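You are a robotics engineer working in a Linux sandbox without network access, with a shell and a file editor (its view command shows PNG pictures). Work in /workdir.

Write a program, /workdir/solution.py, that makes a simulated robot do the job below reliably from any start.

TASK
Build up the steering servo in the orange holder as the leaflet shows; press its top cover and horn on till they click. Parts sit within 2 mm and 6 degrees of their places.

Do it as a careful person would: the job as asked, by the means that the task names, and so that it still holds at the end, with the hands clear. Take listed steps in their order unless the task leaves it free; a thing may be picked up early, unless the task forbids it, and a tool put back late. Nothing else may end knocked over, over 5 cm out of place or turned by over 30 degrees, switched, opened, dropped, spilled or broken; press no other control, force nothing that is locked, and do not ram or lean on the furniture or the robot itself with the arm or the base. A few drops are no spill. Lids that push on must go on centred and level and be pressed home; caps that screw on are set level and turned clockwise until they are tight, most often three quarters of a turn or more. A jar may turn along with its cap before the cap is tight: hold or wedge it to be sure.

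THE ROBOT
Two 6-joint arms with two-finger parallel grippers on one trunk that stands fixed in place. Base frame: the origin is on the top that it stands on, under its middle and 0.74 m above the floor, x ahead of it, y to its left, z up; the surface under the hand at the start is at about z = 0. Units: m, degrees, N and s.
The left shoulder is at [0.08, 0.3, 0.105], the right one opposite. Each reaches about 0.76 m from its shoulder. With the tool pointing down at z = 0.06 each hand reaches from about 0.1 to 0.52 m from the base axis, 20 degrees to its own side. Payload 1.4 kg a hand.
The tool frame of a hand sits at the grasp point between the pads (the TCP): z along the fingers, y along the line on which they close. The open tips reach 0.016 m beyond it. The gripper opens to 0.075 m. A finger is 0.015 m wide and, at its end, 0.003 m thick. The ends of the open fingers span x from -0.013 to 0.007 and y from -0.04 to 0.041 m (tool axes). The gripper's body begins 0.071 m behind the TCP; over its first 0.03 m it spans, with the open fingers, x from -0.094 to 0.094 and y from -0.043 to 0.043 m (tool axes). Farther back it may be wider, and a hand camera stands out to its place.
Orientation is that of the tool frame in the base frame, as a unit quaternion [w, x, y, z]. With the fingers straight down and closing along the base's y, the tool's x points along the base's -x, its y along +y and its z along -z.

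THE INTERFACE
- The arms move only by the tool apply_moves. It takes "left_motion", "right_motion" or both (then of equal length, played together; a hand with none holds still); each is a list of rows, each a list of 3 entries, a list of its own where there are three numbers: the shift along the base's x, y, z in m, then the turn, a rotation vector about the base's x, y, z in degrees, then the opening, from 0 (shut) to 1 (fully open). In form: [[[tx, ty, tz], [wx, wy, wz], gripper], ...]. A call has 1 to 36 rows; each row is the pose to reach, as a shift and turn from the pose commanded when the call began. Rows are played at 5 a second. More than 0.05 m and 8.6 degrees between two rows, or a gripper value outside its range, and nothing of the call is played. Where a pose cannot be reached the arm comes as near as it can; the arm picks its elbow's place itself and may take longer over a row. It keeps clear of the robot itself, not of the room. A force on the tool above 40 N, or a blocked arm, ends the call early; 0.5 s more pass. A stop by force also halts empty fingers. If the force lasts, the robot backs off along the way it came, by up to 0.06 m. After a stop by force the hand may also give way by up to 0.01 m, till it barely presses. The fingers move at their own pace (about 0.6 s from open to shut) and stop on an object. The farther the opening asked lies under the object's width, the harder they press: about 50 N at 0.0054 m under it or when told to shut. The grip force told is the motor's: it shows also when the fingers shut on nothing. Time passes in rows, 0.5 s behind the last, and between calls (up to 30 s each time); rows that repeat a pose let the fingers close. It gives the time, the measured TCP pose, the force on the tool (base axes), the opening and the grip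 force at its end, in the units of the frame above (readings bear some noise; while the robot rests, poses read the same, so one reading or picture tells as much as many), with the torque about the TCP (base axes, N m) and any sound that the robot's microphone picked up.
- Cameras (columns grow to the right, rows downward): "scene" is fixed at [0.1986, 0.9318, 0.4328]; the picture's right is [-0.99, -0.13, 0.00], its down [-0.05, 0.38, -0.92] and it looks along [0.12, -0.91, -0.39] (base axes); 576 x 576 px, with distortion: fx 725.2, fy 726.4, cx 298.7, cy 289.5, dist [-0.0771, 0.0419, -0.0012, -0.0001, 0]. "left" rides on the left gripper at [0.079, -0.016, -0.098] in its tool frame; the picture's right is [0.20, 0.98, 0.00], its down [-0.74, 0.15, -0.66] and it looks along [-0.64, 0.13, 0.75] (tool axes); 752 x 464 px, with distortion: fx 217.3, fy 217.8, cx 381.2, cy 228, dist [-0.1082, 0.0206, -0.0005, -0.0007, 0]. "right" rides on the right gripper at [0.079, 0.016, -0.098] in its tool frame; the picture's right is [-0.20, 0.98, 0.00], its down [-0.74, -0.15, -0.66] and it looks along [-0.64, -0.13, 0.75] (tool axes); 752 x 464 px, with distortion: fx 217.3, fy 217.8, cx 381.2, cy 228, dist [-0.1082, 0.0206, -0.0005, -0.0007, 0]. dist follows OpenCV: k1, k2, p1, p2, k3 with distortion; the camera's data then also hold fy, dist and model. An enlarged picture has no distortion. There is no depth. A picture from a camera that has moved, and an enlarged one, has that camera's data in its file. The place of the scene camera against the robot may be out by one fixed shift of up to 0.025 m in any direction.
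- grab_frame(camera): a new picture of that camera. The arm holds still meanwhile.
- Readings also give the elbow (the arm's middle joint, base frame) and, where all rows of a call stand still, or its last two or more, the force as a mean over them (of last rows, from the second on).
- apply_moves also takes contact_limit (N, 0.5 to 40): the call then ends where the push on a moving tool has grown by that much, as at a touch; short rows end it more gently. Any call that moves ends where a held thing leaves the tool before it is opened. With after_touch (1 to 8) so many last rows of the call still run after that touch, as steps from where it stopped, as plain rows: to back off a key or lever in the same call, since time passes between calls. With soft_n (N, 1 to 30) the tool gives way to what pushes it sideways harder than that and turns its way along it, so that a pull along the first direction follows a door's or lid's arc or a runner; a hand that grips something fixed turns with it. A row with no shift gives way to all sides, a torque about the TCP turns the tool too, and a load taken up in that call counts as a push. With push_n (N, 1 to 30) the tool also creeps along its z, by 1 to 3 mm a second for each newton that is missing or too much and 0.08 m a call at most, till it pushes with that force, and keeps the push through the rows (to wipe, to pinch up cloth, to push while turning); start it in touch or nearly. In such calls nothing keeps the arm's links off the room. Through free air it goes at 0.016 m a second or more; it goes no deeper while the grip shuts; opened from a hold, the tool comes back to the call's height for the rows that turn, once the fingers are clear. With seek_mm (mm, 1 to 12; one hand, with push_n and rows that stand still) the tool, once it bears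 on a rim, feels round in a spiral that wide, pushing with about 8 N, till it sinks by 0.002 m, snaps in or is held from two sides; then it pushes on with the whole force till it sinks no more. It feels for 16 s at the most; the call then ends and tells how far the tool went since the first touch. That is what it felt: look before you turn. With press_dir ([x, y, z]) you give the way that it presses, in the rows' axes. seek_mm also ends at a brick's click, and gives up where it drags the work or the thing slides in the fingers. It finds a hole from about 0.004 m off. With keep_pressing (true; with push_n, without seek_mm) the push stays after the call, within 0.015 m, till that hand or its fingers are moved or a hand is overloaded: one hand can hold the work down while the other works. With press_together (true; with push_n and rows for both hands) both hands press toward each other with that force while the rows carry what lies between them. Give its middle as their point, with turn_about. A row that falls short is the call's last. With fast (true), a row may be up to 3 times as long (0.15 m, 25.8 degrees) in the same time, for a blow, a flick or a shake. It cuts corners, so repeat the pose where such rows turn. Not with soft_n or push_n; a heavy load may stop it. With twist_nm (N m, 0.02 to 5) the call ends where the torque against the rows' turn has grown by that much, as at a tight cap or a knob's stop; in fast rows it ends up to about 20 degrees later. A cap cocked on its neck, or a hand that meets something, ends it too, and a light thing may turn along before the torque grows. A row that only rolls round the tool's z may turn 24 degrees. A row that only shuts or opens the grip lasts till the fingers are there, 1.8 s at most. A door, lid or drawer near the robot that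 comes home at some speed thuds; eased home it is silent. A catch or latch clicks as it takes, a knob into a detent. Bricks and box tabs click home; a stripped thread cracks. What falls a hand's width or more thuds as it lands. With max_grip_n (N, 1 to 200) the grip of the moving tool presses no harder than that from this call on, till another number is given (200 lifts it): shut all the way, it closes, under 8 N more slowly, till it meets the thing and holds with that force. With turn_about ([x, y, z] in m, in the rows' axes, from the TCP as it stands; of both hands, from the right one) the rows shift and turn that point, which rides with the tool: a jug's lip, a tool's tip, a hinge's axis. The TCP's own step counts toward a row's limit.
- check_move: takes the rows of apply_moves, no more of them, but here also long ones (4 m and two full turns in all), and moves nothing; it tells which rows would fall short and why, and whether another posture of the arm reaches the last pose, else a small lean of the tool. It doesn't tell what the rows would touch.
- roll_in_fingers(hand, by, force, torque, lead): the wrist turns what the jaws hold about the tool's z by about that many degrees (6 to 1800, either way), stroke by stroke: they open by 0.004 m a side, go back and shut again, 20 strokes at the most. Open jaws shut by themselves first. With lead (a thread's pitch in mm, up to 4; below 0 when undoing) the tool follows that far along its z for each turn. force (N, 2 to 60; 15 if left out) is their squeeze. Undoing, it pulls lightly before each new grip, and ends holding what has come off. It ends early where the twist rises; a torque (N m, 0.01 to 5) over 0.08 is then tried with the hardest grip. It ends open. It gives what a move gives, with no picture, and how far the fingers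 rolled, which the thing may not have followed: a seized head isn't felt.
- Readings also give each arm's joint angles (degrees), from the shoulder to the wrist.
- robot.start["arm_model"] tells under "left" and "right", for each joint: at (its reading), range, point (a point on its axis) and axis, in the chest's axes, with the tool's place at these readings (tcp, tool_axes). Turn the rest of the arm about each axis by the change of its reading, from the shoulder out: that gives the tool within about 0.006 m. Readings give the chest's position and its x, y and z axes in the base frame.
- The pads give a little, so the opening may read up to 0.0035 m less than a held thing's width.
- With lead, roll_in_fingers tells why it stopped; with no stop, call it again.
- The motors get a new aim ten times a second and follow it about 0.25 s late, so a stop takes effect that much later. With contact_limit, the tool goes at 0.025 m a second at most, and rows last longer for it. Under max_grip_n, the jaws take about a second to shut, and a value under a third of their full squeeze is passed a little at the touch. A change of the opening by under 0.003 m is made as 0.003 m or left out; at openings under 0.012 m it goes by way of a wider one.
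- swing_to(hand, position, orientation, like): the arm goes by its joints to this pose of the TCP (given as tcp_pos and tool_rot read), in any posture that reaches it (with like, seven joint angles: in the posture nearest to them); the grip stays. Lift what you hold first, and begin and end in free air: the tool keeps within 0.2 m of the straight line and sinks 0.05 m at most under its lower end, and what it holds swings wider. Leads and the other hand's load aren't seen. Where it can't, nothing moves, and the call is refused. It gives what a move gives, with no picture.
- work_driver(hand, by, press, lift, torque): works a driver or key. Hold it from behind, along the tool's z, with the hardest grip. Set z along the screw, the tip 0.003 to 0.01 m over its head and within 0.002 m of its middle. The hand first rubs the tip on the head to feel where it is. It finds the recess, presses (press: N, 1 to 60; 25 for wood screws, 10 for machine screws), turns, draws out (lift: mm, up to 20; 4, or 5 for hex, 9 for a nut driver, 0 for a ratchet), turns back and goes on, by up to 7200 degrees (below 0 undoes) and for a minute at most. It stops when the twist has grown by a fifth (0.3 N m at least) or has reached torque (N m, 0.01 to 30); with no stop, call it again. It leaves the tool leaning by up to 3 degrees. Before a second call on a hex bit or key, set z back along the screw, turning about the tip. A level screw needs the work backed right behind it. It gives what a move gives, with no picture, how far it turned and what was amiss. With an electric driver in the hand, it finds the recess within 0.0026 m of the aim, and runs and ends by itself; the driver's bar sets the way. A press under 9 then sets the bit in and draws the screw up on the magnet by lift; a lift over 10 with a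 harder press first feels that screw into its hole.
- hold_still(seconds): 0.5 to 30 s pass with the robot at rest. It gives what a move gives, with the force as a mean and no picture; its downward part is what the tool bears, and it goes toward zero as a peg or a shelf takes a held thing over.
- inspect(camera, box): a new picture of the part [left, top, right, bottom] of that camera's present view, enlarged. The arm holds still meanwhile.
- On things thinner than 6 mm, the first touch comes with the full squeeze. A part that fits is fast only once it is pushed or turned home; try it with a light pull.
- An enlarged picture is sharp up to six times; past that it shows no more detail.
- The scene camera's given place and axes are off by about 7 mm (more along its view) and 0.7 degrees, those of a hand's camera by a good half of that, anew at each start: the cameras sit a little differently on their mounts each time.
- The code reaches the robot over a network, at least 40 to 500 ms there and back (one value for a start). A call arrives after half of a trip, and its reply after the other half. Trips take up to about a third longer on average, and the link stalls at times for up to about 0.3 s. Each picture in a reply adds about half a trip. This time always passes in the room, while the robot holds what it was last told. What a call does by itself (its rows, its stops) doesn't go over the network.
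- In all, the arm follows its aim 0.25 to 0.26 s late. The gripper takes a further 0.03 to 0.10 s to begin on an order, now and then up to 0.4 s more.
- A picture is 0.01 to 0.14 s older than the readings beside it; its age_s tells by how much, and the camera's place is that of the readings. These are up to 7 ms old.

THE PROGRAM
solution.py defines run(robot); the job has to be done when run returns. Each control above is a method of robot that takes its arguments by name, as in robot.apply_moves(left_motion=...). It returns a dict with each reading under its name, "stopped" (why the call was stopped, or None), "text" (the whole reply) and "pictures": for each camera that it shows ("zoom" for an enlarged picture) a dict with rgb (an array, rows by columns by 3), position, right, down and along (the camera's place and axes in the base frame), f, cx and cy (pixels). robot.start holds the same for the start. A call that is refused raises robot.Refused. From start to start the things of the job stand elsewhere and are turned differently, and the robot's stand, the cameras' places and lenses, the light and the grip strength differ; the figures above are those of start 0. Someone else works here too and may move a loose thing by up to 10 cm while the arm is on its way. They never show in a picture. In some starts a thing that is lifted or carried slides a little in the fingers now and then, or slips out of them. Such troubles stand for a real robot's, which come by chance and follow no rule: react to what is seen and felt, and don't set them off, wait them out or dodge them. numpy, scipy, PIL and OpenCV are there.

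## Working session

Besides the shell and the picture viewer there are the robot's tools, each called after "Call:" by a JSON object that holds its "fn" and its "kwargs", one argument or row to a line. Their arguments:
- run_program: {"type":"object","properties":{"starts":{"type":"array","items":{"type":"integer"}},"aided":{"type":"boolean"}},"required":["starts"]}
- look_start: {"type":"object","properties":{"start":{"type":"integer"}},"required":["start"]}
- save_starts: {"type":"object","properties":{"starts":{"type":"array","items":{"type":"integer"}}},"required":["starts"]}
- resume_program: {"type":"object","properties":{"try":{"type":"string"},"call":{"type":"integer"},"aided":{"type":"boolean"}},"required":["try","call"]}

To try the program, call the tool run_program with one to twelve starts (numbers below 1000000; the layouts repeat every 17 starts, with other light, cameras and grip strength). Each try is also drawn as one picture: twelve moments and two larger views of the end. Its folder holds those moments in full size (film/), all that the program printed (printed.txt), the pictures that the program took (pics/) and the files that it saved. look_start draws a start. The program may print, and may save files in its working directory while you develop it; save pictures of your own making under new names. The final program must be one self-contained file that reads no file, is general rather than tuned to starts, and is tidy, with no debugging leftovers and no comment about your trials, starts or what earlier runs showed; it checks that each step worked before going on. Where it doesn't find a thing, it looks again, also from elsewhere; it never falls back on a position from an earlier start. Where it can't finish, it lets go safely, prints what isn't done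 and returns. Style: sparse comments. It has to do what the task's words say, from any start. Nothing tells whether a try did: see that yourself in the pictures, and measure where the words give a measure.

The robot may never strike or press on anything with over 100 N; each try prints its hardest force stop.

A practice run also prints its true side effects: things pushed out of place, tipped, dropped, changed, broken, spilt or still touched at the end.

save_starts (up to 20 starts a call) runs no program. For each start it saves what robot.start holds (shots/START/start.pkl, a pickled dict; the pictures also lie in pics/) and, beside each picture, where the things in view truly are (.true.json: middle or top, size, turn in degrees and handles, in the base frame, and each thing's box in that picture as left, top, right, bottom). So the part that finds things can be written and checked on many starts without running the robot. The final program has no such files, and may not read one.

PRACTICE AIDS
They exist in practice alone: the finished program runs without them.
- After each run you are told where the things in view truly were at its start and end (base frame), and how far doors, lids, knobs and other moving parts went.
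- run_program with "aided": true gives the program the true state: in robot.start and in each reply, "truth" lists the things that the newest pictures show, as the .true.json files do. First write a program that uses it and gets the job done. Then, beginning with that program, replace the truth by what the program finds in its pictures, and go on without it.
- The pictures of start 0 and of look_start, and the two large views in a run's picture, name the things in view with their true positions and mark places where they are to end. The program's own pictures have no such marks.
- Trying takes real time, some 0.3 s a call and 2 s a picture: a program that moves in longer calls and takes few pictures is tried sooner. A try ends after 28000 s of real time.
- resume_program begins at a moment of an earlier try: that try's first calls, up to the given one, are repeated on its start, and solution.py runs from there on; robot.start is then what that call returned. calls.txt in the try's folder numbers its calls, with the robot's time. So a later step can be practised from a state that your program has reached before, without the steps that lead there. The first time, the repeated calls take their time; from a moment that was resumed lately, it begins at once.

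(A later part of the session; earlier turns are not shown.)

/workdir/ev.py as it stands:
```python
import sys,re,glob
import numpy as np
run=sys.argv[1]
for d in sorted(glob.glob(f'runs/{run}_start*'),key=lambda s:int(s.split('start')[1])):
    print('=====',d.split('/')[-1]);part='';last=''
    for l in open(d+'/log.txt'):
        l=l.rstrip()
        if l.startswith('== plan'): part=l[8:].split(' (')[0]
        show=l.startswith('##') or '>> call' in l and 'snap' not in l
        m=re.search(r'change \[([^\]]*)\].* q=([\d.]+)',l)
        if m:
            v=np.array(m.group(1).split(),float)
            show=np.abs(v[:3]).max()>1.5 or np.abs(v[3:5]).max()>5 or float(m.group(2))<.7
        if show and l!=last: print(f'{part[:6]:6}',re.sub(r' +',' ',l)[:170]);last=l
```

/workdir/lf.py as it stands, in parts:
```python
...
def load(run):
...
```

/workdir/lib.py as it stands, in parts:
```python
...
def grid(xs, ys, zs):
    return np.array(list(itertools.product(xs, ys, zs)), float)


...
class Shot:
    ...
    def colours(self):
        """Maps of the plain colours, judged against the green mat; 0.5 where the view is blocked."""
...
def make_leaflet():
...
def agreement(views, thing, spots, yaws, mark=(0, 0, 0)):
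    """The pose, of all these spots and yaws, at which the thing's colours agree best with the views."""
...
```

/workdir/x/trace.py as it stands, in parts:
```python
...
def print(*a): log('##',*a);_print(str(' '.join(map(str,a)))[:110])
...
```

Call:
{"fn": "run_program", "kwargs": {
  "starts": [20,21,22,23,24,25,26,27,28,31,32,33]
}}

```text
start 20: the program ran to its end; ended at 474 s after 375 calls; force stops 0; side effects: none; picture: runs/026_start20/film.png
truly, at the start (base frame, m): servo case middle [0.303, -0.019, 0.03], turned 35.0 degrees; servo gear middle [0.424, 0.221, 0.024], turned -130.0 degrees; servo gear middle [0.49, 0.301, 0.025], turned -130.0 degrees; servo gear middle [0.531, 0.268, 0.025], turned -130.0 degrees; output gear middle [0.457, 0.261, 0.034], turned -130.0 degrees; ball bearing middle [0.497, 0.228, 0.023], turned -130.0 degrees; dust seal middle [0.464, 0.188, 0.022], turned -130.0 degrees; servo top cover middle [0.18, 0.179, 0.015], turned 107.0 degrees; servo horn middle [0.185, -0.043, 0.006], turned -156.0 degrees; peg block middle [0.477, 0.245, 0.013], turned -130.0 degrees; notebook middle [0.191, -0.438, 0.007], turned -143.0 degrees; leaflet middle [0.521, -0.047, 0.133], turned -140.0 degrees
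truly, at the end (base frame, m): servo case middle [0.319, 0.099, 0.036], turned -135.0 degrees; servo gear middle [0.319, 0.1, 0.048], turned 106.0 degrees; servo gear middle [0.308, 0.088, 0.053], turned 50.0 degrees; servo gear middle [0.319, 0.1, 0.058], turned -9.0 degrees; output gear middle [0.307, 0.088, 0.071], turned 56.0 degrees; ball bearing middle [0.307, 0.088, 0.067], turned 29.0 degrees; dust seal middle [0.307, 0.088, 0.075], turned 90.0 degrees; servo top cover middle [0.319, 0.099, 0.059], turned -135.0 degrees; servo horn middle [0.307, 0.088, 0.082], turned 90.0 degrees; notebook middle [0.191, -0.438, 0.007], turned -143.0 degrees; peg block middle [0.477, 0.245, 0.013], turned -130.0 degrees; leaflet middle [0.521, -0.047, 0.133], turned -140.0 degrees
The servo is built.

start 21: the program ran to its end; ended at 450 s after 371 calls; force stops 0; side effects: none; picture: runs/026_start21/film.png
truly, at the start (base frame, m): servo case middle [0.207, 0.192, 0.03], turned 15.0 degrees; servo gear middle [0.458, 0.299, 0.024], turned -144.0 degrees; servo gear middle [0.542, 0.36, 0.025], turned -144.0 degrees; servo gear middle [0.573, 0.318, 0.025], turned -144.0 degrees; output gear middle [0.5, 0.33, 0.034], turned -144.0 degrees; ball bearing middle [0.531, 0.288, 0.023], turned -144.0 degrees; dust seal middle [0.489, 0.257, 0.022], turned -144.0 degrees; servo top cover middle [0.172, -0.079, 0.015], turned 51.0 degrees; servo horn middle [0.298, 0.036, 0.006], turned 21.0 degrees; peg block middle [0.515, 0.309, 0.013], turned -144.0 degrees; notebook middle [0.226, -0.403, 0.007], turned -143.0 degrees; leaflet middle [0.543, 0.045, 0.133], turned -126.0 degrees
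truly, at the end (base frame, m): servo case middle [0.354, 0.134, 0.036], turned -135.0 degrees; servo gear middle [0.355, 0.135, 0.048], turned -53.0 degrees; servo gear middle [0.343, 0.123, 0.053], turned 88.0 degrees; servo gear middle [0.355, 0.135, 0.058], turned -131.0 degrees; output gear middle [0.342, 0.122, 0.071], turned 152.0 degrees; ball bearing middle [0.343, 0.123, 0.067], turned -99.0 degrees; dust seal middle [0.343, 0.122, 0.075], turned 26.0 degrees; servo top cover middle [0.354, 0.134, 0.059], turned -136.0 degrees; servo horn middle [0.342, 0.122, 0.082], turned 90.0 degrees; notebook middle [0.226, -0.403, 0.007], turned -143.0 degrees; peg block middle [0.515, 0.309, 0.013], turned -144.0 degrees; leaflet middle [0.543, 0.045, 0.133], turned -126.0 degrees
The servo is built.

start 22: the program ran to its end; ended at 506 s after 355 calls; force stops 0; side effects: none; picture: runs/026_start22/film.png
truly, at the start (base frame, m): servo case middle [0.271, 0.162, 0.03], turned -113.0 degrees; servo gear middle [0.487, 0.25, 0.024], turned -132.0 degrees; servo gear middle [0.557, 0.327, 0.025], turned -132.0 degrees; servo gear middle [0.595, 0.292, 0.025], turned -132.0 degrees; output gear middle [0.522, 0.289, 0.034], turned -132.0 degrees; ball bearing middle [0.56, 0.254, 0.023], turned -132.0 degrees; dust seal middle [0.525, 0.215, 0.022], turned -132.0 degrees; servo top cover middle [0.171, -0.094, 0.015], turned 84.0 degrees; servo horn middle [0.275, 0.046, 0.006], turned 101.0 degrees; notebook middle [0.262, -0.368, 0.007], turned -143.0 degrees; peg block middle [0.541, 0.271, 0.013], turned -132.0 degrees; leaflet middle [0.465, -0.055, 0.133], turned -132.0 degrees
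truly, at the end (base frame, m): servo case middle [0.39, 0.17, 0.036], turned -135.0 degrees; servo gear middle [0.39, 0.17, 0.048], turned 145.0 degrees; servo gear middle [0.379, 0.158, 0.053], turned 105.0 degrees; servo gear middle [0.39, 0.171, 0.058], turned -85.0 degrees; output gear middle [0.378, 0.158, 0.071], turned -10.0 degrees; ball bearing middle [0.378, 0.158, 0.067], turned 115.0 degrees; dust seal middle [0.378, 0.158, 0.075], turned 0.0 degrees; servo top cover middle [0.39, 0.17, 0.059], turned -136.0 degrees; servo horn middle [0.378, 0.158, 0.082], turned -45.0 degrees; notebook middle [0.262, -0.368, 0.007], turned -143.0 degrees; peg block middle [0.541, 0.271, 0.013], turned -132.0 degrees; leaflet middle [0.462, -0.053, 0.133], turned -133.0 degrees
The servo is built.

start 23: the program ran to its end; ended at 1072 s after 721 calls; force stops 0; side effects: none; picture: runs/026_start23/film.png
truly, at the start (base frame, m): servo case middle [0.129, -0.008, 0.03], turned -47.0 degrees; servo gear middle [0.523, 0.288, 0.024], turned -99.0 degrees; servo gear middle [0.539, 0.391, 0.025], turned -99.0 degrees; servo gear middle [0.591, 0.383, 0.025], turned -99.0 degrees; output gear middle [0.531, 0.34, 0.034], turned -99.0 degrees; ball bearing middle [0.583, 0.332, 0.023], turned -99.0 degrees; dust seal middle [0.575, 0.28, 0.022], turned -99.0 degrees; servo top cover middle [0.418, 0.073, 0.015], turned 28.0 degrees; servo horn middle [0.273, -0.001, 0.006], turned 103.0 degrees; notebook middle [0.262, -0.368, 0.007], turned -143.0 degrees; leaflet middle [0.501, -0.047, 0.133], turned -134.0 degrees
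truly, at the end (base frame, m): servo case middle [0.389, 0.17, 0.036], turned -135.0 degrees; output gear middle [0.378, 0.158, 0.071], turned 17.0 degrees; dust seal middle [0.378, 0.158, 0.075], turned 120.0 degrees; servo top cover middle [0.389, 0.17, 0.059], turned -135.0 degrees; servo horn middle [0.378, 0.158, 0.082], turned 0.0 degrees; notebook middle [0.262, -0.368, 0.007], turned -143.0 degrees; peg block middle [0.557, 0.336, 0.013], turned -99.0 degrees; leaflet middle [0.501, -0.047, 0.133], turned -134.0 degrees
the case slipped out of the fingers
the case slipped out of the fingers
the case is not where it was
the case is not where it was
cannot line up the output gear
apply_moves was refused: row 2 steps farther than a row can; nothing moved
The servo is built.

start 24: the program ran to its end; ended at 509 s after 354 calls; force stops 0; side effects: none; picture: runs/026_start24/film.png
truly, at the start (base frame, m): servo case middle [0.125, 0.073, 0.03], turned -23.0 degrees; servo gear middle [0.417, 0.356, 0.024], turned -155.0 degrees; servo gear middle [0.511, 0.4, 0.025], turned -155.0 degrees; servo gear middle [0.534, 0.353, 0.025], turned -155.0 degrees; output gear middle [0.464, 0.378, 0.034], turned -155.0 degrees; ball bearing middle [0.486, 0.331, 0.023], turned -155.0 degrees; dust seal middle [0.439, 0.309, 0.022], turned -155.0 degrees; servo top cover middle [0.285, 0.264, 0.015], turned 10.0 degrees; servo horn middle [0.283, 0.143, 0.006], turned -164.0 degrees; peg block middle [0.475, 0.355, 0.013], turned -155.0 degrees; notebook middle [0.226, -0.403, 0.007], turned -143.0 degrees; leaflet middle [0.5, 0.014, 0.133], turned -117.0 degrees
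truly, at the end (base frame, m): servo case middle [0.353, 0.134, 0.036], turned -135.0 degrees; servo gear middle [0.354, 0.134, 0.058], turned 52.0 degrees; output gear middle [0.342, 0.123, 0.071], turned 19.0 degrees; ball bearing middle [0.342, 0.123, 0.067], turned -34.0 degrees; dust seal middle [0.342, 0.122, 0.075], turned 44.0 degrees; servo top cover middle [0.353, 0.134, 0.059], turned -135.0 degrees; servo horn middle [0.342, 0.123, 0.082], turned -90.0 degrees; notebook middle [0.226, -0.403, 0.007], turned -143.0 degrees; peg block middle [0.475, 0.355, 0.013], turned -155.0 degrees; leaflet middle [0.5, 0.014, 0.133], turned -117.0 degrees
The servo is built.

start 25: the program ran to its end; ended at 691 s after 401 calls; force stops 0; side effects: none; picture: runs/026_start25/film.png
truly, at the start (base frame, m): servo case middle [0.208, -0.164, 0.03], turned -57.0 degrees; servo gear middle [0.29, 0.295, 0.024], turned -116.0 degrees; servo gear middle [0.335, 0.389, 0.025], turned -116.0 degrees; servo gear middle [0.382, 0.366, 0.025], turned -116.0 degrees; output gear middle [0.312, 0.342, 0.034], turned -116.0 degrees; ball bearing middle [0.359, 0.319, 0.023], turned -116.0 degrees; dust seal middle [0.336, 0.272, 0.022], turned -116.0 degrees; servo top cover middle [0.199, 0.052, 0.015], turned -50.0 degrees; servo horn middle [0.122, -0.047, 0.006], turned -65.0 degrees; peg block middle [0.336, 0.33, 0.013], turned -116.0 degrees; leaflet middle [0.548, 0.182, 0.133], turned -95.0 degrees; notebook middle [0.595, -0.325, 0.007], turned -98.0 degrees; parts bin middle [0.605, 0.615, 0.063], turned -86.0 degrees
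truly, at the end (base frame, m): servo case middle [0.305, 0.145, 0.036], turned -90.0 degrees; servo gear middle [0.305, 0.146, 0.048], turned 154.0 degrees; servo gear middle [0.306, 0.129, 0.053], turned 104.0 degrees; output gear middle [0.306, 0.129, 0.071], turned 127.0 degrees; dust seal middle [0.306, 0.129, 0.075], turned 162.0 degrees; servo top cover middle [0.305, 0.145, 0.059], turned -90.0 degrees; servo horn middle [0.306, 0.129, 0.082], turned -91.0 degrees; peg block middle [0.336, 0.331, 0.013], turned -116.0 degrees; leaflet middle [0.548, 0.182, 0.133], turned -95.0 degrees; notebook middle [0.595, -0.325, 0.007], turned -98.0 degrees
the case slipped out of the fingers
The servo is built.

start 26: the program did not end by itself; ended at 21 s after 17 calls; force stops 0; side effects: none; picture: runs/026_start26/film.png
truly, at the start (base frame, m): servo case middle [0.201, 0.176, 0.03], turned -179.0 degrees; servo gear middle [0.502, 0.33, 0.024], turned -154.0 degrees; servo gear middle [0.596, 0.375, 0.025], turned -154.0 degrees; servo gear middle [0.618, 0.328, 0.025], turned -154.0 degrees; output gear middle [0.549, 0.352, 0.034], turned -154.0 degrees; ball bearing middle [0.571, 0.305, 0.023], turned -154.0 degrees; dust seal middle [0.525, 0.283, 0.022], turned -154.0 degrees; servo top cover middle [0.254, -0.1, 0.015], turned 72.0 degrees; servo horn middle [0.35, 0.073, 0.006], turned 66.0 degrees; notebook middle [0.262, -0.368, 0.007], turned -143.0 degrees; leaflet middle [0.635, 0.088, 0.133], turned -132.0 degrees
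truly, at the end (base frame, m): servo case middle [0.201, 0.176, 0.03], turned -179.0 degrees; servo gear middle [0.502, 0.33, 0.024], turned -154.0 degrees; servo gear middle [0.596, 0.375, 0.025], turned -154.0 degrees; servo gear middle [0.618, 0.328, 0.025], turned -154.0 degrees; output gear middle [0.549, 0.352, 0.034], turned -154.0 degrees; ball bearing middle [0.571, 0.305, 0.023], turned -154.0 degrees; dust seal middle [0.525, 0.283, 0.022], turned -154.0 degrees; servo top cover middle [0.254, -0.1, 0.015], turned 72.0 degrees; servo horn middle [0.35, 0.073, 0.006], turned 66.0 degrees; notebook middle [0.262, -0.368, 0.007], turned -143.0 degrees; peg block middle [0.56, 0.329, 0.013], turned -154.0 degrees

start 27: the program did not end by itself; ended at 21 s after 17 calls; force stops 0; side effects: none; picture: runs/026_start27/film.png
truly, at the start (base frame, m): servo case middle [0.241, 0.071, 0.03], turned -163.0 degrees; servo gear middle [0.339, 0.37, 0.024], turned -155.0 degrees; servo gear middle [0.434, 0.413, 0.025], turned -155.0 degrees; servo gear middle [0.456, 0.366, 0.025], turned -155.0 degrees; output gear middle [0.387, 0.392, 0.034], turned -155.0 degrees; ball bearing middle [0.408, 0.344, 0.023], turned -155.0 degrees; dust seal middle [0.361, 0.323, 0.022], turned -155.0 degrees; servo top cover middle [0.311, -0.068, 0.015], turned -10.0 degrees; servo horn middle [0.139, 0.055, 0.006], turned -147.0 degrees; peg block middle [0.398, 0.368, 0.013], turned -155.0 degrees; notebook middle [0.262, -0.368, 0.007], turned -143.0 degrees; leaflet middle [0.596, 0.083, 0.133], turned -115.0 degrees
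truly, at the end (base frame, m): servo case middle [0.241, 0.071, 0.03], turned -163.0 degrees; servo gear middle [0.339, 0.37, 0.024], turned -155.0 degrees; servo gear middle [0.434, 0.413, 0.025], turned -155.0 degrees; servo gear middle [0.456, 0.366, 0.025], turned -155.0 degrees; output gear middle [0.387, 0.392, 0.034], turned -155.0 degrees; ball bearing middle [0.408, 0.344, 0.023], turned -155.0 degrees; dust seal middle [0.361, 0.323, 0.022], turned -155.0 degrees; servo top cover middle [0.311, -0.068, 0.015], turned -10.0 degrees; servo horn middle [0.139, 0.055, 0.006], turned -147.0 degrees; notebook middle [0.262, -0.368, 0.007], turned -143.0 degrees; peg block middle [0.398, 0.368, 0.013], turned -155.0 degrees

start 28: the program ran to its end; ended at 586 s after 383 calls; force stops 0; side effects: none; picture: runs/026_start28/film.png
truly, at the start (base frame, m): servo case middle [0.194, 0.109, 0.03], turned -138.0 degrees; servo gear middle [0.393, 0.262, 0.024], turned -170.0 degrees; servo gear middle [0.495, 0.281, 0.025], turned -170.0 degrees; servo gear middle [0.504, 0.229, 0.025], turned -170.0 degrees; output gear middle [0.444, 0.271, 0.034], turned -170.0 degrees; ball bearing middle [0.453, 0.22, 0.023], turned -170.0 degrees; dust seal middle [0.402, 0.211, 0.022], turned -170.0 degrees; servo top cover middle [0.226, 0.024, 0.015], turned 118.0 degrees; peg block middle [0.448, 0.246, 0.013], turned -170.0 degrees; notebook middle [0.191, -0.438, 0.007], turned -143.0 degrees; leaflet middle [0.516, -0.032, 0.133], turned -134.0 degrees
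truly, at the end (base frame, m): servo case middle [0.318, 0.098, 0.036], turned -135.0 degrees; servo gear middle [0.307, 0.087, 0.053], turned -18.0 degrees; servo gear middle [0.319, 0.099, 0.058], turned -25.0 degrees; output gear middle [0.307, 0.087, 0.071], turned 11.0 degrees; ball bearing middle [0.307, 0.087, 0.067], turned 65.0 degrees; dust seal middle [0.307, 0.087, 0.075], turned 26.0 degrees; servo top cover middle [0.318, 0.098, 0.059], turned -135.0 degrees; servo horn middle [0.307, 0.087, 0.082], turned 180.0 degrees; notebook middle [0.191, -0.438, 0.007], turned -143.0 degrees; peg block middle [0.448, 0.246, 0.013], turned -170.0 degrees; leaflet middle [0.516, -0.032, 0.133], turned -134.0 degrees
The servo is built.

start 31: the program ran to its end; ended at 602 s after 415 calls; force stops 0; side effects: none; picture: runs/026_start31/film.png
truly, at the start (base frame, m): servo case middle [0.16, 0.072, 0.03], turned -50.0 degrees; servo gear middle [0.288, 0.232, 0.024], turned -109.0 degrees; servo gear middle [0.322, 0.331, 0.025], turned -109.0 degrees; servo gear middle [0.372, 0.314, 0.025], turned -109.0 degrees; output gear middle [0.305, 0.281, 0.034], turned -109.0 degrees; ball bearing middle [0.355, 0.264, 0.023], turned -109.0 degrees; dust seal middle [0.338, 0.215, 0.022], turned -109.0 degrees; servo top cover middle [0.115, -0.106, 0.015], turned -124.0 degrees; servo horn middle [0.084, -0.009, 0.006], turned 39.0 degrees; peg block middle [0.33, 0.273, 0.013], turned -109.0 degrees; leaflet middle [0.527, -0.02, 0.133], turned -149.0 degrees; notebook middle [0.191, -0.438, 0.007], turned -143.0 degrees
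truly, at the end (base frame, m): servo case middle [0.318, 0.099, 0.036], turned -135.0 degrees; servo gear middle [0.318, 0.1, 0.048], turned 133.0 degrees; servo gear middle [0.306, 0.088, 0.053], turned 122.0 degrees; servo gear middle [0.318, 0.1, 0.058], turned 113.0 degrees; output gear middle [0.306, 0.088, 0.071], turned 123.0 degrees; ball bearing middle [0.306, 0.088, 0.067], turned 65.0 degrees; dust seal middle [0.306, 0.088, 0.075], turned 86.0 degrees; servo top cover middle [0.318, 0.099, 0.059], turned -135.0 degrees; servo horn middle [0.306, 0.088, 0.082], turned 136.0 degrees; notebook middle [0.191, -0.438, 0.007], turned -143.0 degrees; peg block middle [0.33, 0.273, 0.013], turned -109.0 degrees
the case slipped out of the fingers
The servo is built.

start 32: the program ran to its end; ended at 588 s after 394 calls; force stops 0; side effects: none; picture: runs/026_start32/film.png
truly, at the start (base frame, m): servo case middle [0.219, 0.034, 0.03], turned -107.0 degrees; servo gear middle [0.408, 0.227, 0.024], turned -101.0 degrees; servo gear middle [0.427, 0.329, 0.025], turned -101.0 degrees; servo gear middle [0.478, 0.32, 0.025], turned -101.0 degrees; output gear middle [0.418, 0.278, 0.034], turned -101.0 degrees; ball bearing middle [0.469, 0.269, 0.023], turned -101.0 degrees; dust seal middle [0.459, 0.218, 0.022], turned -101.0 degrees; servo horn middle [0.177, -0.143, 0.006], turned 24.0 degrees; peg block middle [0.443, 0.273, 0.013], turned -101.0 degrees; notebook middle [0.191, -0.438, 0.007], turned -143.0 degrees; leaflet middle [0.495, -0.102, 0.133], turned -133.0 degrees
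truly, at the end (base frame, m): servo case middle [0.318, 0.098, 0.036], turned -135.0 degrees; servo gear middle [0.319, 0.099, 0.048], turned -173.0 degrees; ball bearing middle [0.307, 0.087, 0.067], turned 116.0 degrees; dust seal middle [0.307, 0.087, 0.075], turned 135.0 degrees; servo top cover middle [0.318, 0.098, 0.059], turned -135.0 degrees; servo horn middle [0.307, 0.087, 0.082], turned -46.0 degrees; notebook middle [0.191, -0.438, 0.007], turned -143.0 degrees; peg block middle [0.443, 0.273, 0.013], turned -101.0 degrees; leaflet middle [0.495, -0.102, 0.133], turned -133.0 degrees
the horn is not where it was
The servo is built.

start 33: the program ran to its end; ended at 629 s after 391 calls; force stops 0; side effects: none; picture: runs/026_start33/film.png
truly, at the start (base frame, m): servo case middle [0.203, 0.141, 0.03], turned 75.0 degrees; servo gear middle [0.331, 0.178, 0.024], turned -127.0 degrees; servo gear middle [0.394, 0.261, 0.025], turned -127.0 degrees; servo gear middle [0.435, 0.229, 0.025], turned -127.0 degrees; output gear middle [0.362, 0.219, 0.034], turned -127.0 degrees; ball bearing middle [0.404, 0.188, 0.023], turned -127.0 degrees; dust seal middle [0.372, 0.147, 0.022], turned -127.0 degrees; servo top cover middle [0.153, -0.072, 0.015], turned -144.0 degrees; servo horn middle [0.274, -0.25, 0.006], turned 157.0 degrees; peg block middle [0.383, 0.204, 0.013], turned -127.0 degrees; leaflet middle [0.472, -0.025, 0.133], turned -143.0 degrees; notebook middle [0.12, -0.509, 0.007], turned -143.0 degrees; parts bin middle [0.792, 0.148, 0.063], turned -131.0 degrees
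truly, at the end (base frame, m): servo case middle [0.247, 0.028, 0.036], turned -135.0 degrees; servo gear middle [0.248, 0.029, 0.048], turned 125.0 degrees; servo gear middle [0.236, 0.017, 0.053], turned -61.0 degrees; output gear middle [0.236, 0.017, 0.071], turned 111.0 degrees; dust seal middle [0.236, 0.017, 0.075], turned 123.0 degrees; servo top cover middle [0.247, 0.028, 0.059], turned -135.0 degrees; servo horn middle [0.236, 0.017, 0.082], turned 180.0 degrees; peg block middle [0.383, 0.204, 0.013], turned -127.0 degrees; notebook middle [0.12, -0.509, 0.007], turned -143.0 degrees; leaflet middle [0.467, -0.022, 0.133], turned -144.0 degrees
cannot line up the brass gear
The servo is built.
```

```bash
cd /workdir && tail -5 runs/026_start26/printed.txt runs/026_start26/log.txt runs/026_start26/calls.txt; ls runs/026_start26; free -m; python3 ev.py 026
```

```text
calls.txt
f001.pkl
f002.pkl
film
film.png
log.txt
pics
printed.txt
solution.py
states.pkl
               total        used        free      shared  buff/cache   available
Mem:            3984         382        3189          13         656        3601
Swap:              0           0           0
===== 026_start20
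ball b  load [ 0.18 0.12 14.64] change [-0.36 -0.21 -2.02 -0.53 0.15 -0.39] f097 q=0.73 n=122 [inner:0.79 outer:0.62 race:0.83] gap 15.0
dust s  load [ 2.64 -0.16 12.56] change [ 0.86 -0.45 1.52 -0.5 1.13 0.26] f140 q=0.72 n=68 [lip:0.34 rim:0.87] gap 15.3
horn   ## The servo is built.
===== 026_start21
ball b  load [ 0.64 0.2 15.02] change [-0.16 0.14 -0.18 0.31 0.11 -0.12] f101 q=0.65 n=98 [inner:0.60 outer:0.67 race:0.72] gap 14.8
top co  load [ 7.89 0.07 27.65] change [ 0.52 -0.05 0.21 -0.02 -0.35 0.4 ] f121 q=0.69 n=163 [body:0.35 bore:0.75 inner:0.76 outer:1.00] gap 31.6
top co  load [ 7.87 0.04 27.71] change [ 0.34 -0.13 0.1 -0.09 -0.26 0.37] f133 q=0.66 n=160 [body:0.38 bore:0.79 inner:0.78 outer:0.88] gap 31.6
dust s  load [ 3.11 -0.16 9.76] change [ 0.68 1.03 1.65 1.09 -0.38 0.59] f146 q=0.89 n=87 [lip:0.62 rim:1.00] gap 15.2
horn   ## The servo is built.
===== 026_start22
ball b  load [ 1.88 0.06 14.97] change [-0.09 0.11 -0.1 0.3 0.05 -0.14] f097 q=0.67 n=103 [inner:0.71 outer:0.65 race:0.63] gap 15.2
horn   ## The servo is built.
===== 026_start23
case    >> call 40 ['stopped in row 9 (left hand): the held thing left the tool; the commanded pose is now the measured one'] [0.2584, 0.0608, 0.0865] 0.0144
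case   ## the case slipped out of the fingers
case    >> call 122 ['stopped in row 6 (left hand): the held thing left the tool; the commanded pose is now the measured one'] [0.2158, 0.0496, 0.0891] 0.0118
case   ## the case slipped out of the fingers
case   ## the case is not where it was
output ## cannot line up the output gear
ball b  load [ 3.43 -0.15 13.87] change [ 0.19 -0.51 0.21 -0.36 0.03 0.22] f142 q=0.55 n=89 [inner:0.26 outer:0.73 race:0.82] gap 14.9
dust s  load [ 0.64 0.26 18.58] change [-1.49 3.31 -1.83 0.61 -8.98 -4.63] f168 q=0.71 n=65 [lip:0.54 rim:0.77] gap 15.1
dust s ## apply_moves was refused: row 2 steps farther than a row can; nothing moved
dust s  load [ 3.11 -0.11 14.67] change [ 2.32 -3.29 2.3 1.82 3.43 4.25] f171 q=0.99 n=98 [lip:0.96 rim:1.00] gap 15.1
dust s  load [ 3.44 -0.16 14.31] change [ 0.22 -0.4 0.19 -0.06 0.2 -0.01] f179 q=0.64 n=64 [lip:0.59 rim:0.66] gap 15.1
horn   ## The servo is built.
===== 026_start24
ball b  load [ 0.86 0.16 14.61] change [-0.67 -1.8 -0.91 -0.97 0.21 -0.19] f096 q=0.71 n=115 [inner:0.74 outer:0.61 race:0.86] gap 14.9
horn   ## The servo is built.
===== 026_start25
case    >> call 37 ['stopped in row 4 (left hand): the held thing left the tool; the commanded pose is now the measured one'] [0.1861, -0.1828, 0.1027] 0.0048
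case   ## the case slipped out of the fingers
horn   ## The servo is built.
===== 026_start26
===== 026_start27
===== 026_start28
output  load [ 2.33 0.01 13.34] change [ 0. -0. 0. -0. -0. 0.] f076 q=0.39 n=29 [bore:0.50 teeth:0.35] gap 20.9
ball b  load [ 0.34 0.28 13.5 ] change [-0.06 -0.05 -0.05 -0.18 -0.18 -0.21] f097 q=0.53 n=87 [inner:0.55 outer:0.47 race:0.63] gap 14.9
horn   ## The servo is built.
===== 026_start31
case    >> call 38 ['stopped in row 4 (left hand): the held thing left the tool; the commanded pose is now the measured one'] [0.165, 0.0758, 0.0858] 0.0049
case   ## the case slipped out of the fingers
white   load [ 1.99 0.03 13.06] change [-0.04 0.14 -0.06 0.89 0.16 0.06] f041 q=0.69 n=86 [bore:0.55 teeth:0.74] gap 21.3
brass   load [ 2.03 -0. 16.93] change [ 0.26 -0.44 -2.71 1.4 -0.01 -1.3 ] f058 q=0.67 n=92 [bore:0.54 teeth:0.72] gap 21.7
dust s  load [ 3.85 -0.23 10.13] change [ 1.31 -0.29 1.65 -1.19 -0.46 -0.86] f149 q=0.76 n=82 [lip:0.48 rim:0.87] gap 15.2
horn   ## The servo is built.
===== 026_start32
horn   ## the horn is not where it was
horn    load [ 1.89 0.18 21.51] change [ 0.29 -1.18 2.49 -0.7 0.18 -0.03] f152 q=0.88 n=202 [bore:0.76 disc:0.98 holes:0.82] gap 26.8
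horn   ## The servo is built.
===== 026_start33
brass  ## cannot line up the brass gear
ball b  load [ 1.54 0.18 13.27] change [ 0.01 -0.12 0.12 -0.54 0.36 0.37] f114 q=0.59 n=104 [inner:0.60 outer:0.50 race:0.77] gap 14.9
horn   ## The servo is built.tail: option used in invalid context -- 5
```

```bash
cd /workdir && cat runs/026_start26/printed.txt; tail -n 3 runs/026_start26/log.txt; grep -n "" runs/026_start23/log.txt | sed -n '12,135p' | grep -v "peek\|holder ok" | cut -c1-170; python3 - <<'E'
import resource,pickle
from lf import *
D=pickle.load(open('/tmp/lf.pkl','rb'))[:1];L=make_leaflet()
class V: pass
views=[]
for c,s in D[0][1]: v=V();v.camera=c;v.shot=s;v.colours=s.colours();views.append(v)
import tracemalloc;tracemalloc.start()
agreement(views,L,grid(range(250,851,15),range(-510,511,15),[0]),np.arange(-180,1,5));print(tracemalloc.get_traced_memory()[1]/1e6,'MB')
E
```

```text
  l peg block ok (561.4,327.0,-16.3 yaw -153.7 tilt 1.9) f001 q=1.00 n=111 [slab:1.00]
  calibrate left True
  l holder ok (391.5,173.1,4.2 yaw 45.1 tilt 0.6) f002 q=0.97 n=426 [frame:1.00 plate:0.99 rim:0.98 screws:0.77]
12:  l case ok (125.6,-6.2,3.0 yaw -46.2 tilt 0.8) f008 q=1.00 n=107 [body:1.00 motor:1.00 pins:0.96]
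13:  l case ok (124.2,-6.3,2.5 yaw -46.4 tilt 1.0) f009 q=0.98 n=209 [body:1.00 foot:1.00 motor:1.00 pins:0.77]
14:  l case ok (123.6,-6.7,0.2 yaw -46.1 tilt 0.7) f010 q=0.97 n=194 [body:0.99 foot:1.00 motor:1.00 pins:0.73]
15:  l case ok (123.5,-6.8,0.2 yaw -45.9 tilt 0.5) f011 q=0.97 n=197 [body:0.99 foot:1.00 motor:1.00 pins:0.72]
16:    took [ 2.11 -0.28 39.13] gap 31.7 call 38
17:    >> call 40 ['stopped in row 9 (left hand): the held thing left the tool; the commanded pose is now the measured one'] [0.2584, 0.0608, 0.0865] 0.0144
18:## the case slipped out of the fingers
19:    combing [258.61  67.75   0.  ] call 43
24:    examined [206.81  25.44  14.53] -> [205.38  25.28  14.99] q 0.79 m 72 (234.9,21.8,14.6 yaw -98.1 tilt 89.3)
25:    comb True (234.9,21.8,16.8 yaw -98.1 tilt 89.3)
26:== plan case (234.9,21.8,16.8 yaw -98.1 tilt 89.3) -100.8 left [173.34 -28.  ] call 64
27:  l track ok (235.1,21.4,17.1 yaw -98.4 tilt 89.7) f012 q=0.92 n=76 [body:1.00 foot:0.97 pins:0.00]
28:  l track ok (235.2,21.9,17.4 yaw -97.8 tilt 89.5) f013 q=0.93 n=81 [body:1.00 foot:0.97 pins:0.00]
29:  l track ok (235.3,21.9,17.5 yaw -97.4 tilt 89.5) f014 q=0.92 n=70 [body:1.00 foot:0.97 pins:0.00]
30:  l track ok (235.3,22.0,17.5 yaw -97.0 tilt 89.5) f015 q=0.92 n=70 [body:1.00 foot:0.97 pins:0.00]
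31:    took [26.7  -0.18 23.53] gap 65.8 call 74
32:    set down
33:    combing [185.43   7.53   0.  ] call 89
42:    examined [185.31   9.47  30.92] -> [184.93   7.83  31.11] q 0.96 m 96 (184.8,7.8,1.4 yaw 31.1 tilt 0.2)
43:    comb True (184.9,7.8,0.0 yaw 31.1 tilt 0.0)
44:== plan case (184.9,7.8,0.0 yaw 31.1 tilt 0.0) 33.9 left [31.09  0.  ] call 110
45:  l case ok (186.3,7.7,1.4 yaw 31.2 tilt 0.6) f016 q=1.00 n=146 [body:1.00 foot:1.00 motor:1.00 pins:0.91]
46:  l case ok (186.4,6.9,0.6 yaw 31.3 tilt 0.2) f017 q=0.98 n=210 [body:0.99 foot:1.00 motor:1.00 pins:0.81]
47:  l case ok (186.5,6.7,-0.1 yaw 31.5 tilt 0.1) f018 q=0.97 n=190 [body:1.00 foot:1.00 motor:1.00 pins:0.62]
48:  l case ok (186.1,6.5,0.1 yaw 31.4 tilt 0.0) f019 q=0.97 n=191 [body:1.00 foot:1.00 motor:1.00 pins:0.57]
49:    took [ 2.52  0.11 38.17] gap 31.7 call 120
50:    >> call 122 ['stopped in row 6 (left hand): the held thing left the tool; the commanded pose is now the measured one'] [0.2158, 0.0496, 0.0891] 0.0118
51:## the case slipped out of the fingers
52:    combing [213.26  55.49   0.  ] call 125
58:    examined [216.53   1.33  21.73] -> [216.23  -3.56  15.56] q 0.72 m 63 (233.4,20.8,14.7 yaw -35.2 tilt 88.4)
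59:    comb True (233.4,20.8,16.0 yaw -35.2 tilt 88.4)
60:== plan case (233.4,20.8,16.0 yaw -35.2 tilt 88.4) -98.1 right [54.85 44.  ] call 146
61:  calibrate right True
62:  r track NO (233.4,20.8,16.0 yaw -35.2 tilt 88.4) f020 q=0.29 n=37 [body:0.14 foot:0.85 motor:0.07 pins:0.15]
63:  ! take the case is not where it was f020 q=0.29 n=37 [body:0.14 foot:0.85 motor:0.07 pins:0.15]
64:## the case is not where it was
65:    combing [233.35  20.76   0.  ] call 154
74:    examined [214.34   1.99  21.55] -> [216.41  -3.43  15.63] q 0.70 m 61 (233.6,20.8,14.9 yaw -35.2 tilt 88.6)
75:    comb True (233.6,20.8,16.1 yaw -35.2 tilt 88.6)
76:== plan case (233.6,20.8,16.1 yaw -35.2 tilt 88.6) -98.2 right [54.65 44.  ] call 175
77:  r track NO (233.6,20.8,16.1 yaw -35.2 tilt 88.6) f021 q=0.31 n=37 [body:0.47 foot:0.00 motor:0.23 pins:0.00]
78:  ! take the case is not where it was f021 q=0.31 n=37 [body:0.47 foot:0.00 motor:0.23 pins:0.00]
79:## the case is not where it was
80:    combing [233.62  20.83   0.  ] call 180
88:    examined [215.36   2.41  21.49] -> [216.36  -3.44  15.35] q 0.68 m 61 (234.4,20.2,14.3 yaw 143.9 tilt 88.0)
89:    comb False 
90:    combing [233.62  20.83   0.  ] call 202
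109:    comb False 
110:    combing [233.62  20.83   0.  ] call 244
117:    examined [218.03  -0.99  16.76] -> [217.25  18.56  18.57] q 0.70 m 58 (234.3,43.0,18.8 yaw -39.4 tilt 90.5)
118:    comb True (234.3,43.0,18.9 yaw -39.4 tilt 90.5)
119:== plan case (234.3,43.0,18.9 yaw -39.4 tilt 90.5) -99.1 right [55.18 44.  ] call 288
120:  r track ok (234.1,42.9,19.0 yaw -38.1 tilt 91.6) f022 q=0.92 n=122 [body:0.99 foot:0.93 motor:1.00 pins:0.27]
121:  r track ok (234.1,42.4,18.4 yaw -37.5 tilt 90.9) f023 q=0.67 n=68 [body:0.47 foot:1.00 motor:1.00 pins:0.67]
122:  r track ok (233.6,42.2,18.7 yaw -37.4 tilt 90.1) f024 q=0.96 n=54 [body:0.96 motor:1.00 pins:0.79]
123:  r track ok (233.5,42.0,18.8 yaw -37.2 tilt 89.9) f025 q=0.98 n=54 [body:1.00 motor:1.00 pins:0.79]
124:  r track ok (233.5,41.9,19.0 yaw -37.1 tilt 89.9) f026 q=0.96 n=53 [body:0.96 motor:1.00 pins:0.79]
125:    took [-20.33  -0.08  30.36] gap 66.0 call 300
126:    set down
127:    combing [194.68  -2.81   0.  ] call 318
134:    examined [196.71   6.58  24.26] -> [197.54 -15.4   30.65] q 0.94 m 96 (197.6,-15.4,0.9 yaw -119.5 tilt 0.1)
135:    comb True (197.5,-15.4,0.0 yaw -119.5 tilt 0.0)
499.719836 MB
```

```bash
cd /workdir && grep -B22 "! line_up\|## cannot line up" runs/026_start33/log.txt | grep -v "holder ok" | cut -c1-150; grep -B20 "## cannot line up" runs/026_start23/log.txt | grep -v "holder ok"| cut -c1-150; grep -B6 -A14 "## the horn is not" runs/026_start32/log.txt | cut -c1-160; sed -n 52,58p runs/026_start23/log.txt
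```

```text
  l brass gear ok (382.9,259.3,19.8 yaw -120.1 tilt 0.2) f047 q=0.94 n=178 [bore:0.87 teeth:0.96]
    took [ 1.92 -0.01 13.37] gap 21.8 call 114
    load [ 1.22  0.21 13.22] change [-0.31  0.66  0.16  0.04  3.49  0.68] f049 q=0.82 n=105 [bore:0.58 teeth:0.93] gap 21.8
    at [ 1.88 -1.24 10.98] tilt 3.1 lag -3.0 f -0.3
    at [-1.91  0.47  5.01] tilt 0.5 lag 2.4 f 0.1
    at [-0.06  1.61 -0.53] tilt 0.6 lag 1.8 f 0.2
    at [ 0.35 -1.53  0.5 ] tilt 0.3 lag 2.4 f 0.2
    at [-0.54  1.18  0.01] tilt 0.5 lag 2.3 f 0.0
    at [ 0.74  0.58 -1.61] tilt 0.4 lag 0.6 f -0.6
    at [ 0.3   1.   -0.35] tilt 0.3 lag 0.8 f 0.1
    at [-0.63 -1.87  0.92] tilt 0.5 lag 1.6 f 0.2
    at [-0.2  -0.13 -1.96] tilt 0.5 lag 1.0 f 0.5
## cannot line up the brass gear
    load [ 2.95  0.09 12.3 ] change [ 0.37  0.1   0.27 -1.66 -0.53 -0.33] f104 q=0.87 n=64 [bore:0.85 teeth:0.88] gap 20.9
    at [-1.26  0.03 15.48] tilt 1.3 lag -1.9 f -0.4
    at [-1.2   1.13  3.67] tilt 0.4 lag 1.5 f 0.6
    at [ 1.63  0.58 -1.44] tilt 0.3 lag 0.0 f 0.6
    at [-0.77 -0.76  1.72] tilt 0.6 lag 1.6 f 1.3
    at [-0.54  0.97  0.06] tilt 0.6 lag 1.7 f 0.3
    at [0.82 0.46 0.17] tilt 0.6 lag 1.7 f 0.9
    at [-0.07 -1.1  -0.95] tilt 0.6 lag 0.8 f -0.2
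    at [-1.58  0.18  0.32] tilt 0.4 lag 0.9 f 0.0
    at [ 0.61  0.97 -0.1 ] tilt 0.5 lag 0.9 f 0.5
## cannot line up the output gear
  l horn ok (168.7,-145.9,4.0 yaw 25.8 tilt 0.2) f142 q=0.88 n=193 [bore:0.96 disc:0.91 holes:0.83]
== plan horn (169.4,-146.8,0.0 yaw 26.0 tilt 0.0) 34.1 left [-16.23   0.  ] call 320
  l horn ok (168.3,-145.9,1.9 yaw 25.8 tilt 0.4) f143 q=0.93 n=198 [bore:1.00 disc:0.92 holes:0.92]
  l horn NO (171.2,-142.2,2.1 yaw 25.8 tilt 0.0) f144 q=0.05 n=14 [bore:0.06 disc:0.00 holes:0.12]
  l horn NO (171.3,-143.1,3.1 yaw 45.2 tilt 0.0) f145 q=0.06 n=16 [bore:0.06 disc:0.00 holes:0.15]
  ! take the horn is not where it was f145 q=0.06 n=16 [bore:0.06 disc:0.00 holes:0.15]
## the horn is not where it was
  calibrate right True
    combing [ 168.77 -145.94    0.  ] call 331
      peek [ 224.77 -173.94    5.5 ] -> [ 240.72 -184.96   -1.42] q 0.96 m 82 tilt 1
      peek [ 224.77 -201.94    5.5 ] -> [ 240.23 -185.03   -0.58] q 0.95 m 80 tilt 1
      peek [ 252.77 -173.94    5.5 ] -> [ 241.27 -184.85   -2.32] q 0.96 m 87 tilt 0
    examined [ 241.27 -184.85   -2.32] -> [ 238.76 -178.27    1.05] q 0.93 m 90 (238.7,-178.3,-4.5 yaw -0.3 tilt 0.5)
    comb True (238.8,-178.3,0.0 yaw -0.3 tilt 0.0)
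== plan horn (238.8,-178.3,0.0 yaw -0.3 tilt 0.0) 31.1 left [-84.5  16. ] call 352
  l horn ok (236.2,-177.3,0.5 yaw 1.7 tilt 0.6) f146 q=0.97 n=201 [bore:1.00 disc:0.94 holes:0.98]
  l horn ok (235.2,-176.8,3.0 yaw 1.5 tilt 1.0) f147 q=0.95 n=252 [bore:0.94 disc:0.96 holes:0.93]
  l horn ok (234.8,-175.9,0.4 yaw 1.6 tilt 0.7) f148 q=0.91 n=250 [bore:0.74 disc:0.97 holes:0.90]
  l horn ok (234.6,-176.0,0.9 yaw 1.2 tilt 0.7) f149 q=0.91 n=248 [bore:0.74 disc:0.98 holes:0.86]
  l horn ok (234.2,-176.2,-0.1 yaw 1.3 tilt 0.5) f150 q=0.93 n=251 [bore:0.79 disc:0.97 holes:0.93]
    took [ 3.71 -0.03 23.59] gap 26.8 call 365
    combing [213.26  55.49   0.  ] call 125
      peek [241.26  27.49  29.75] -> [229.76  15.53  16.  ] q 0.59 m 30 tilt 90
      peek [213.26  -0.51  29.75] -> [216.53   1.33  21.73] q 0.78 m 63 tilt 92
      peek [241.26  -0.51  29.75] -> [217.06  -1.8   15.98] q 0.70 m 50 tilt 89
      peek [213.26 -28.51  29.75] -> [217.08  -1.77  15.8 ] q 0.68 m 52 tilt 89
      peek [297.26 -56.51  29.75] -> [296.71 -69.32  43.  ] q 0.69 m 26 tilt 147
    examined [216.53   1.33  21.73] -> [216.23  -3.56  15.56] q 0.72 m 63 (233.4,20.8,14.7 yaw -35.2 tilt 88.4)
```

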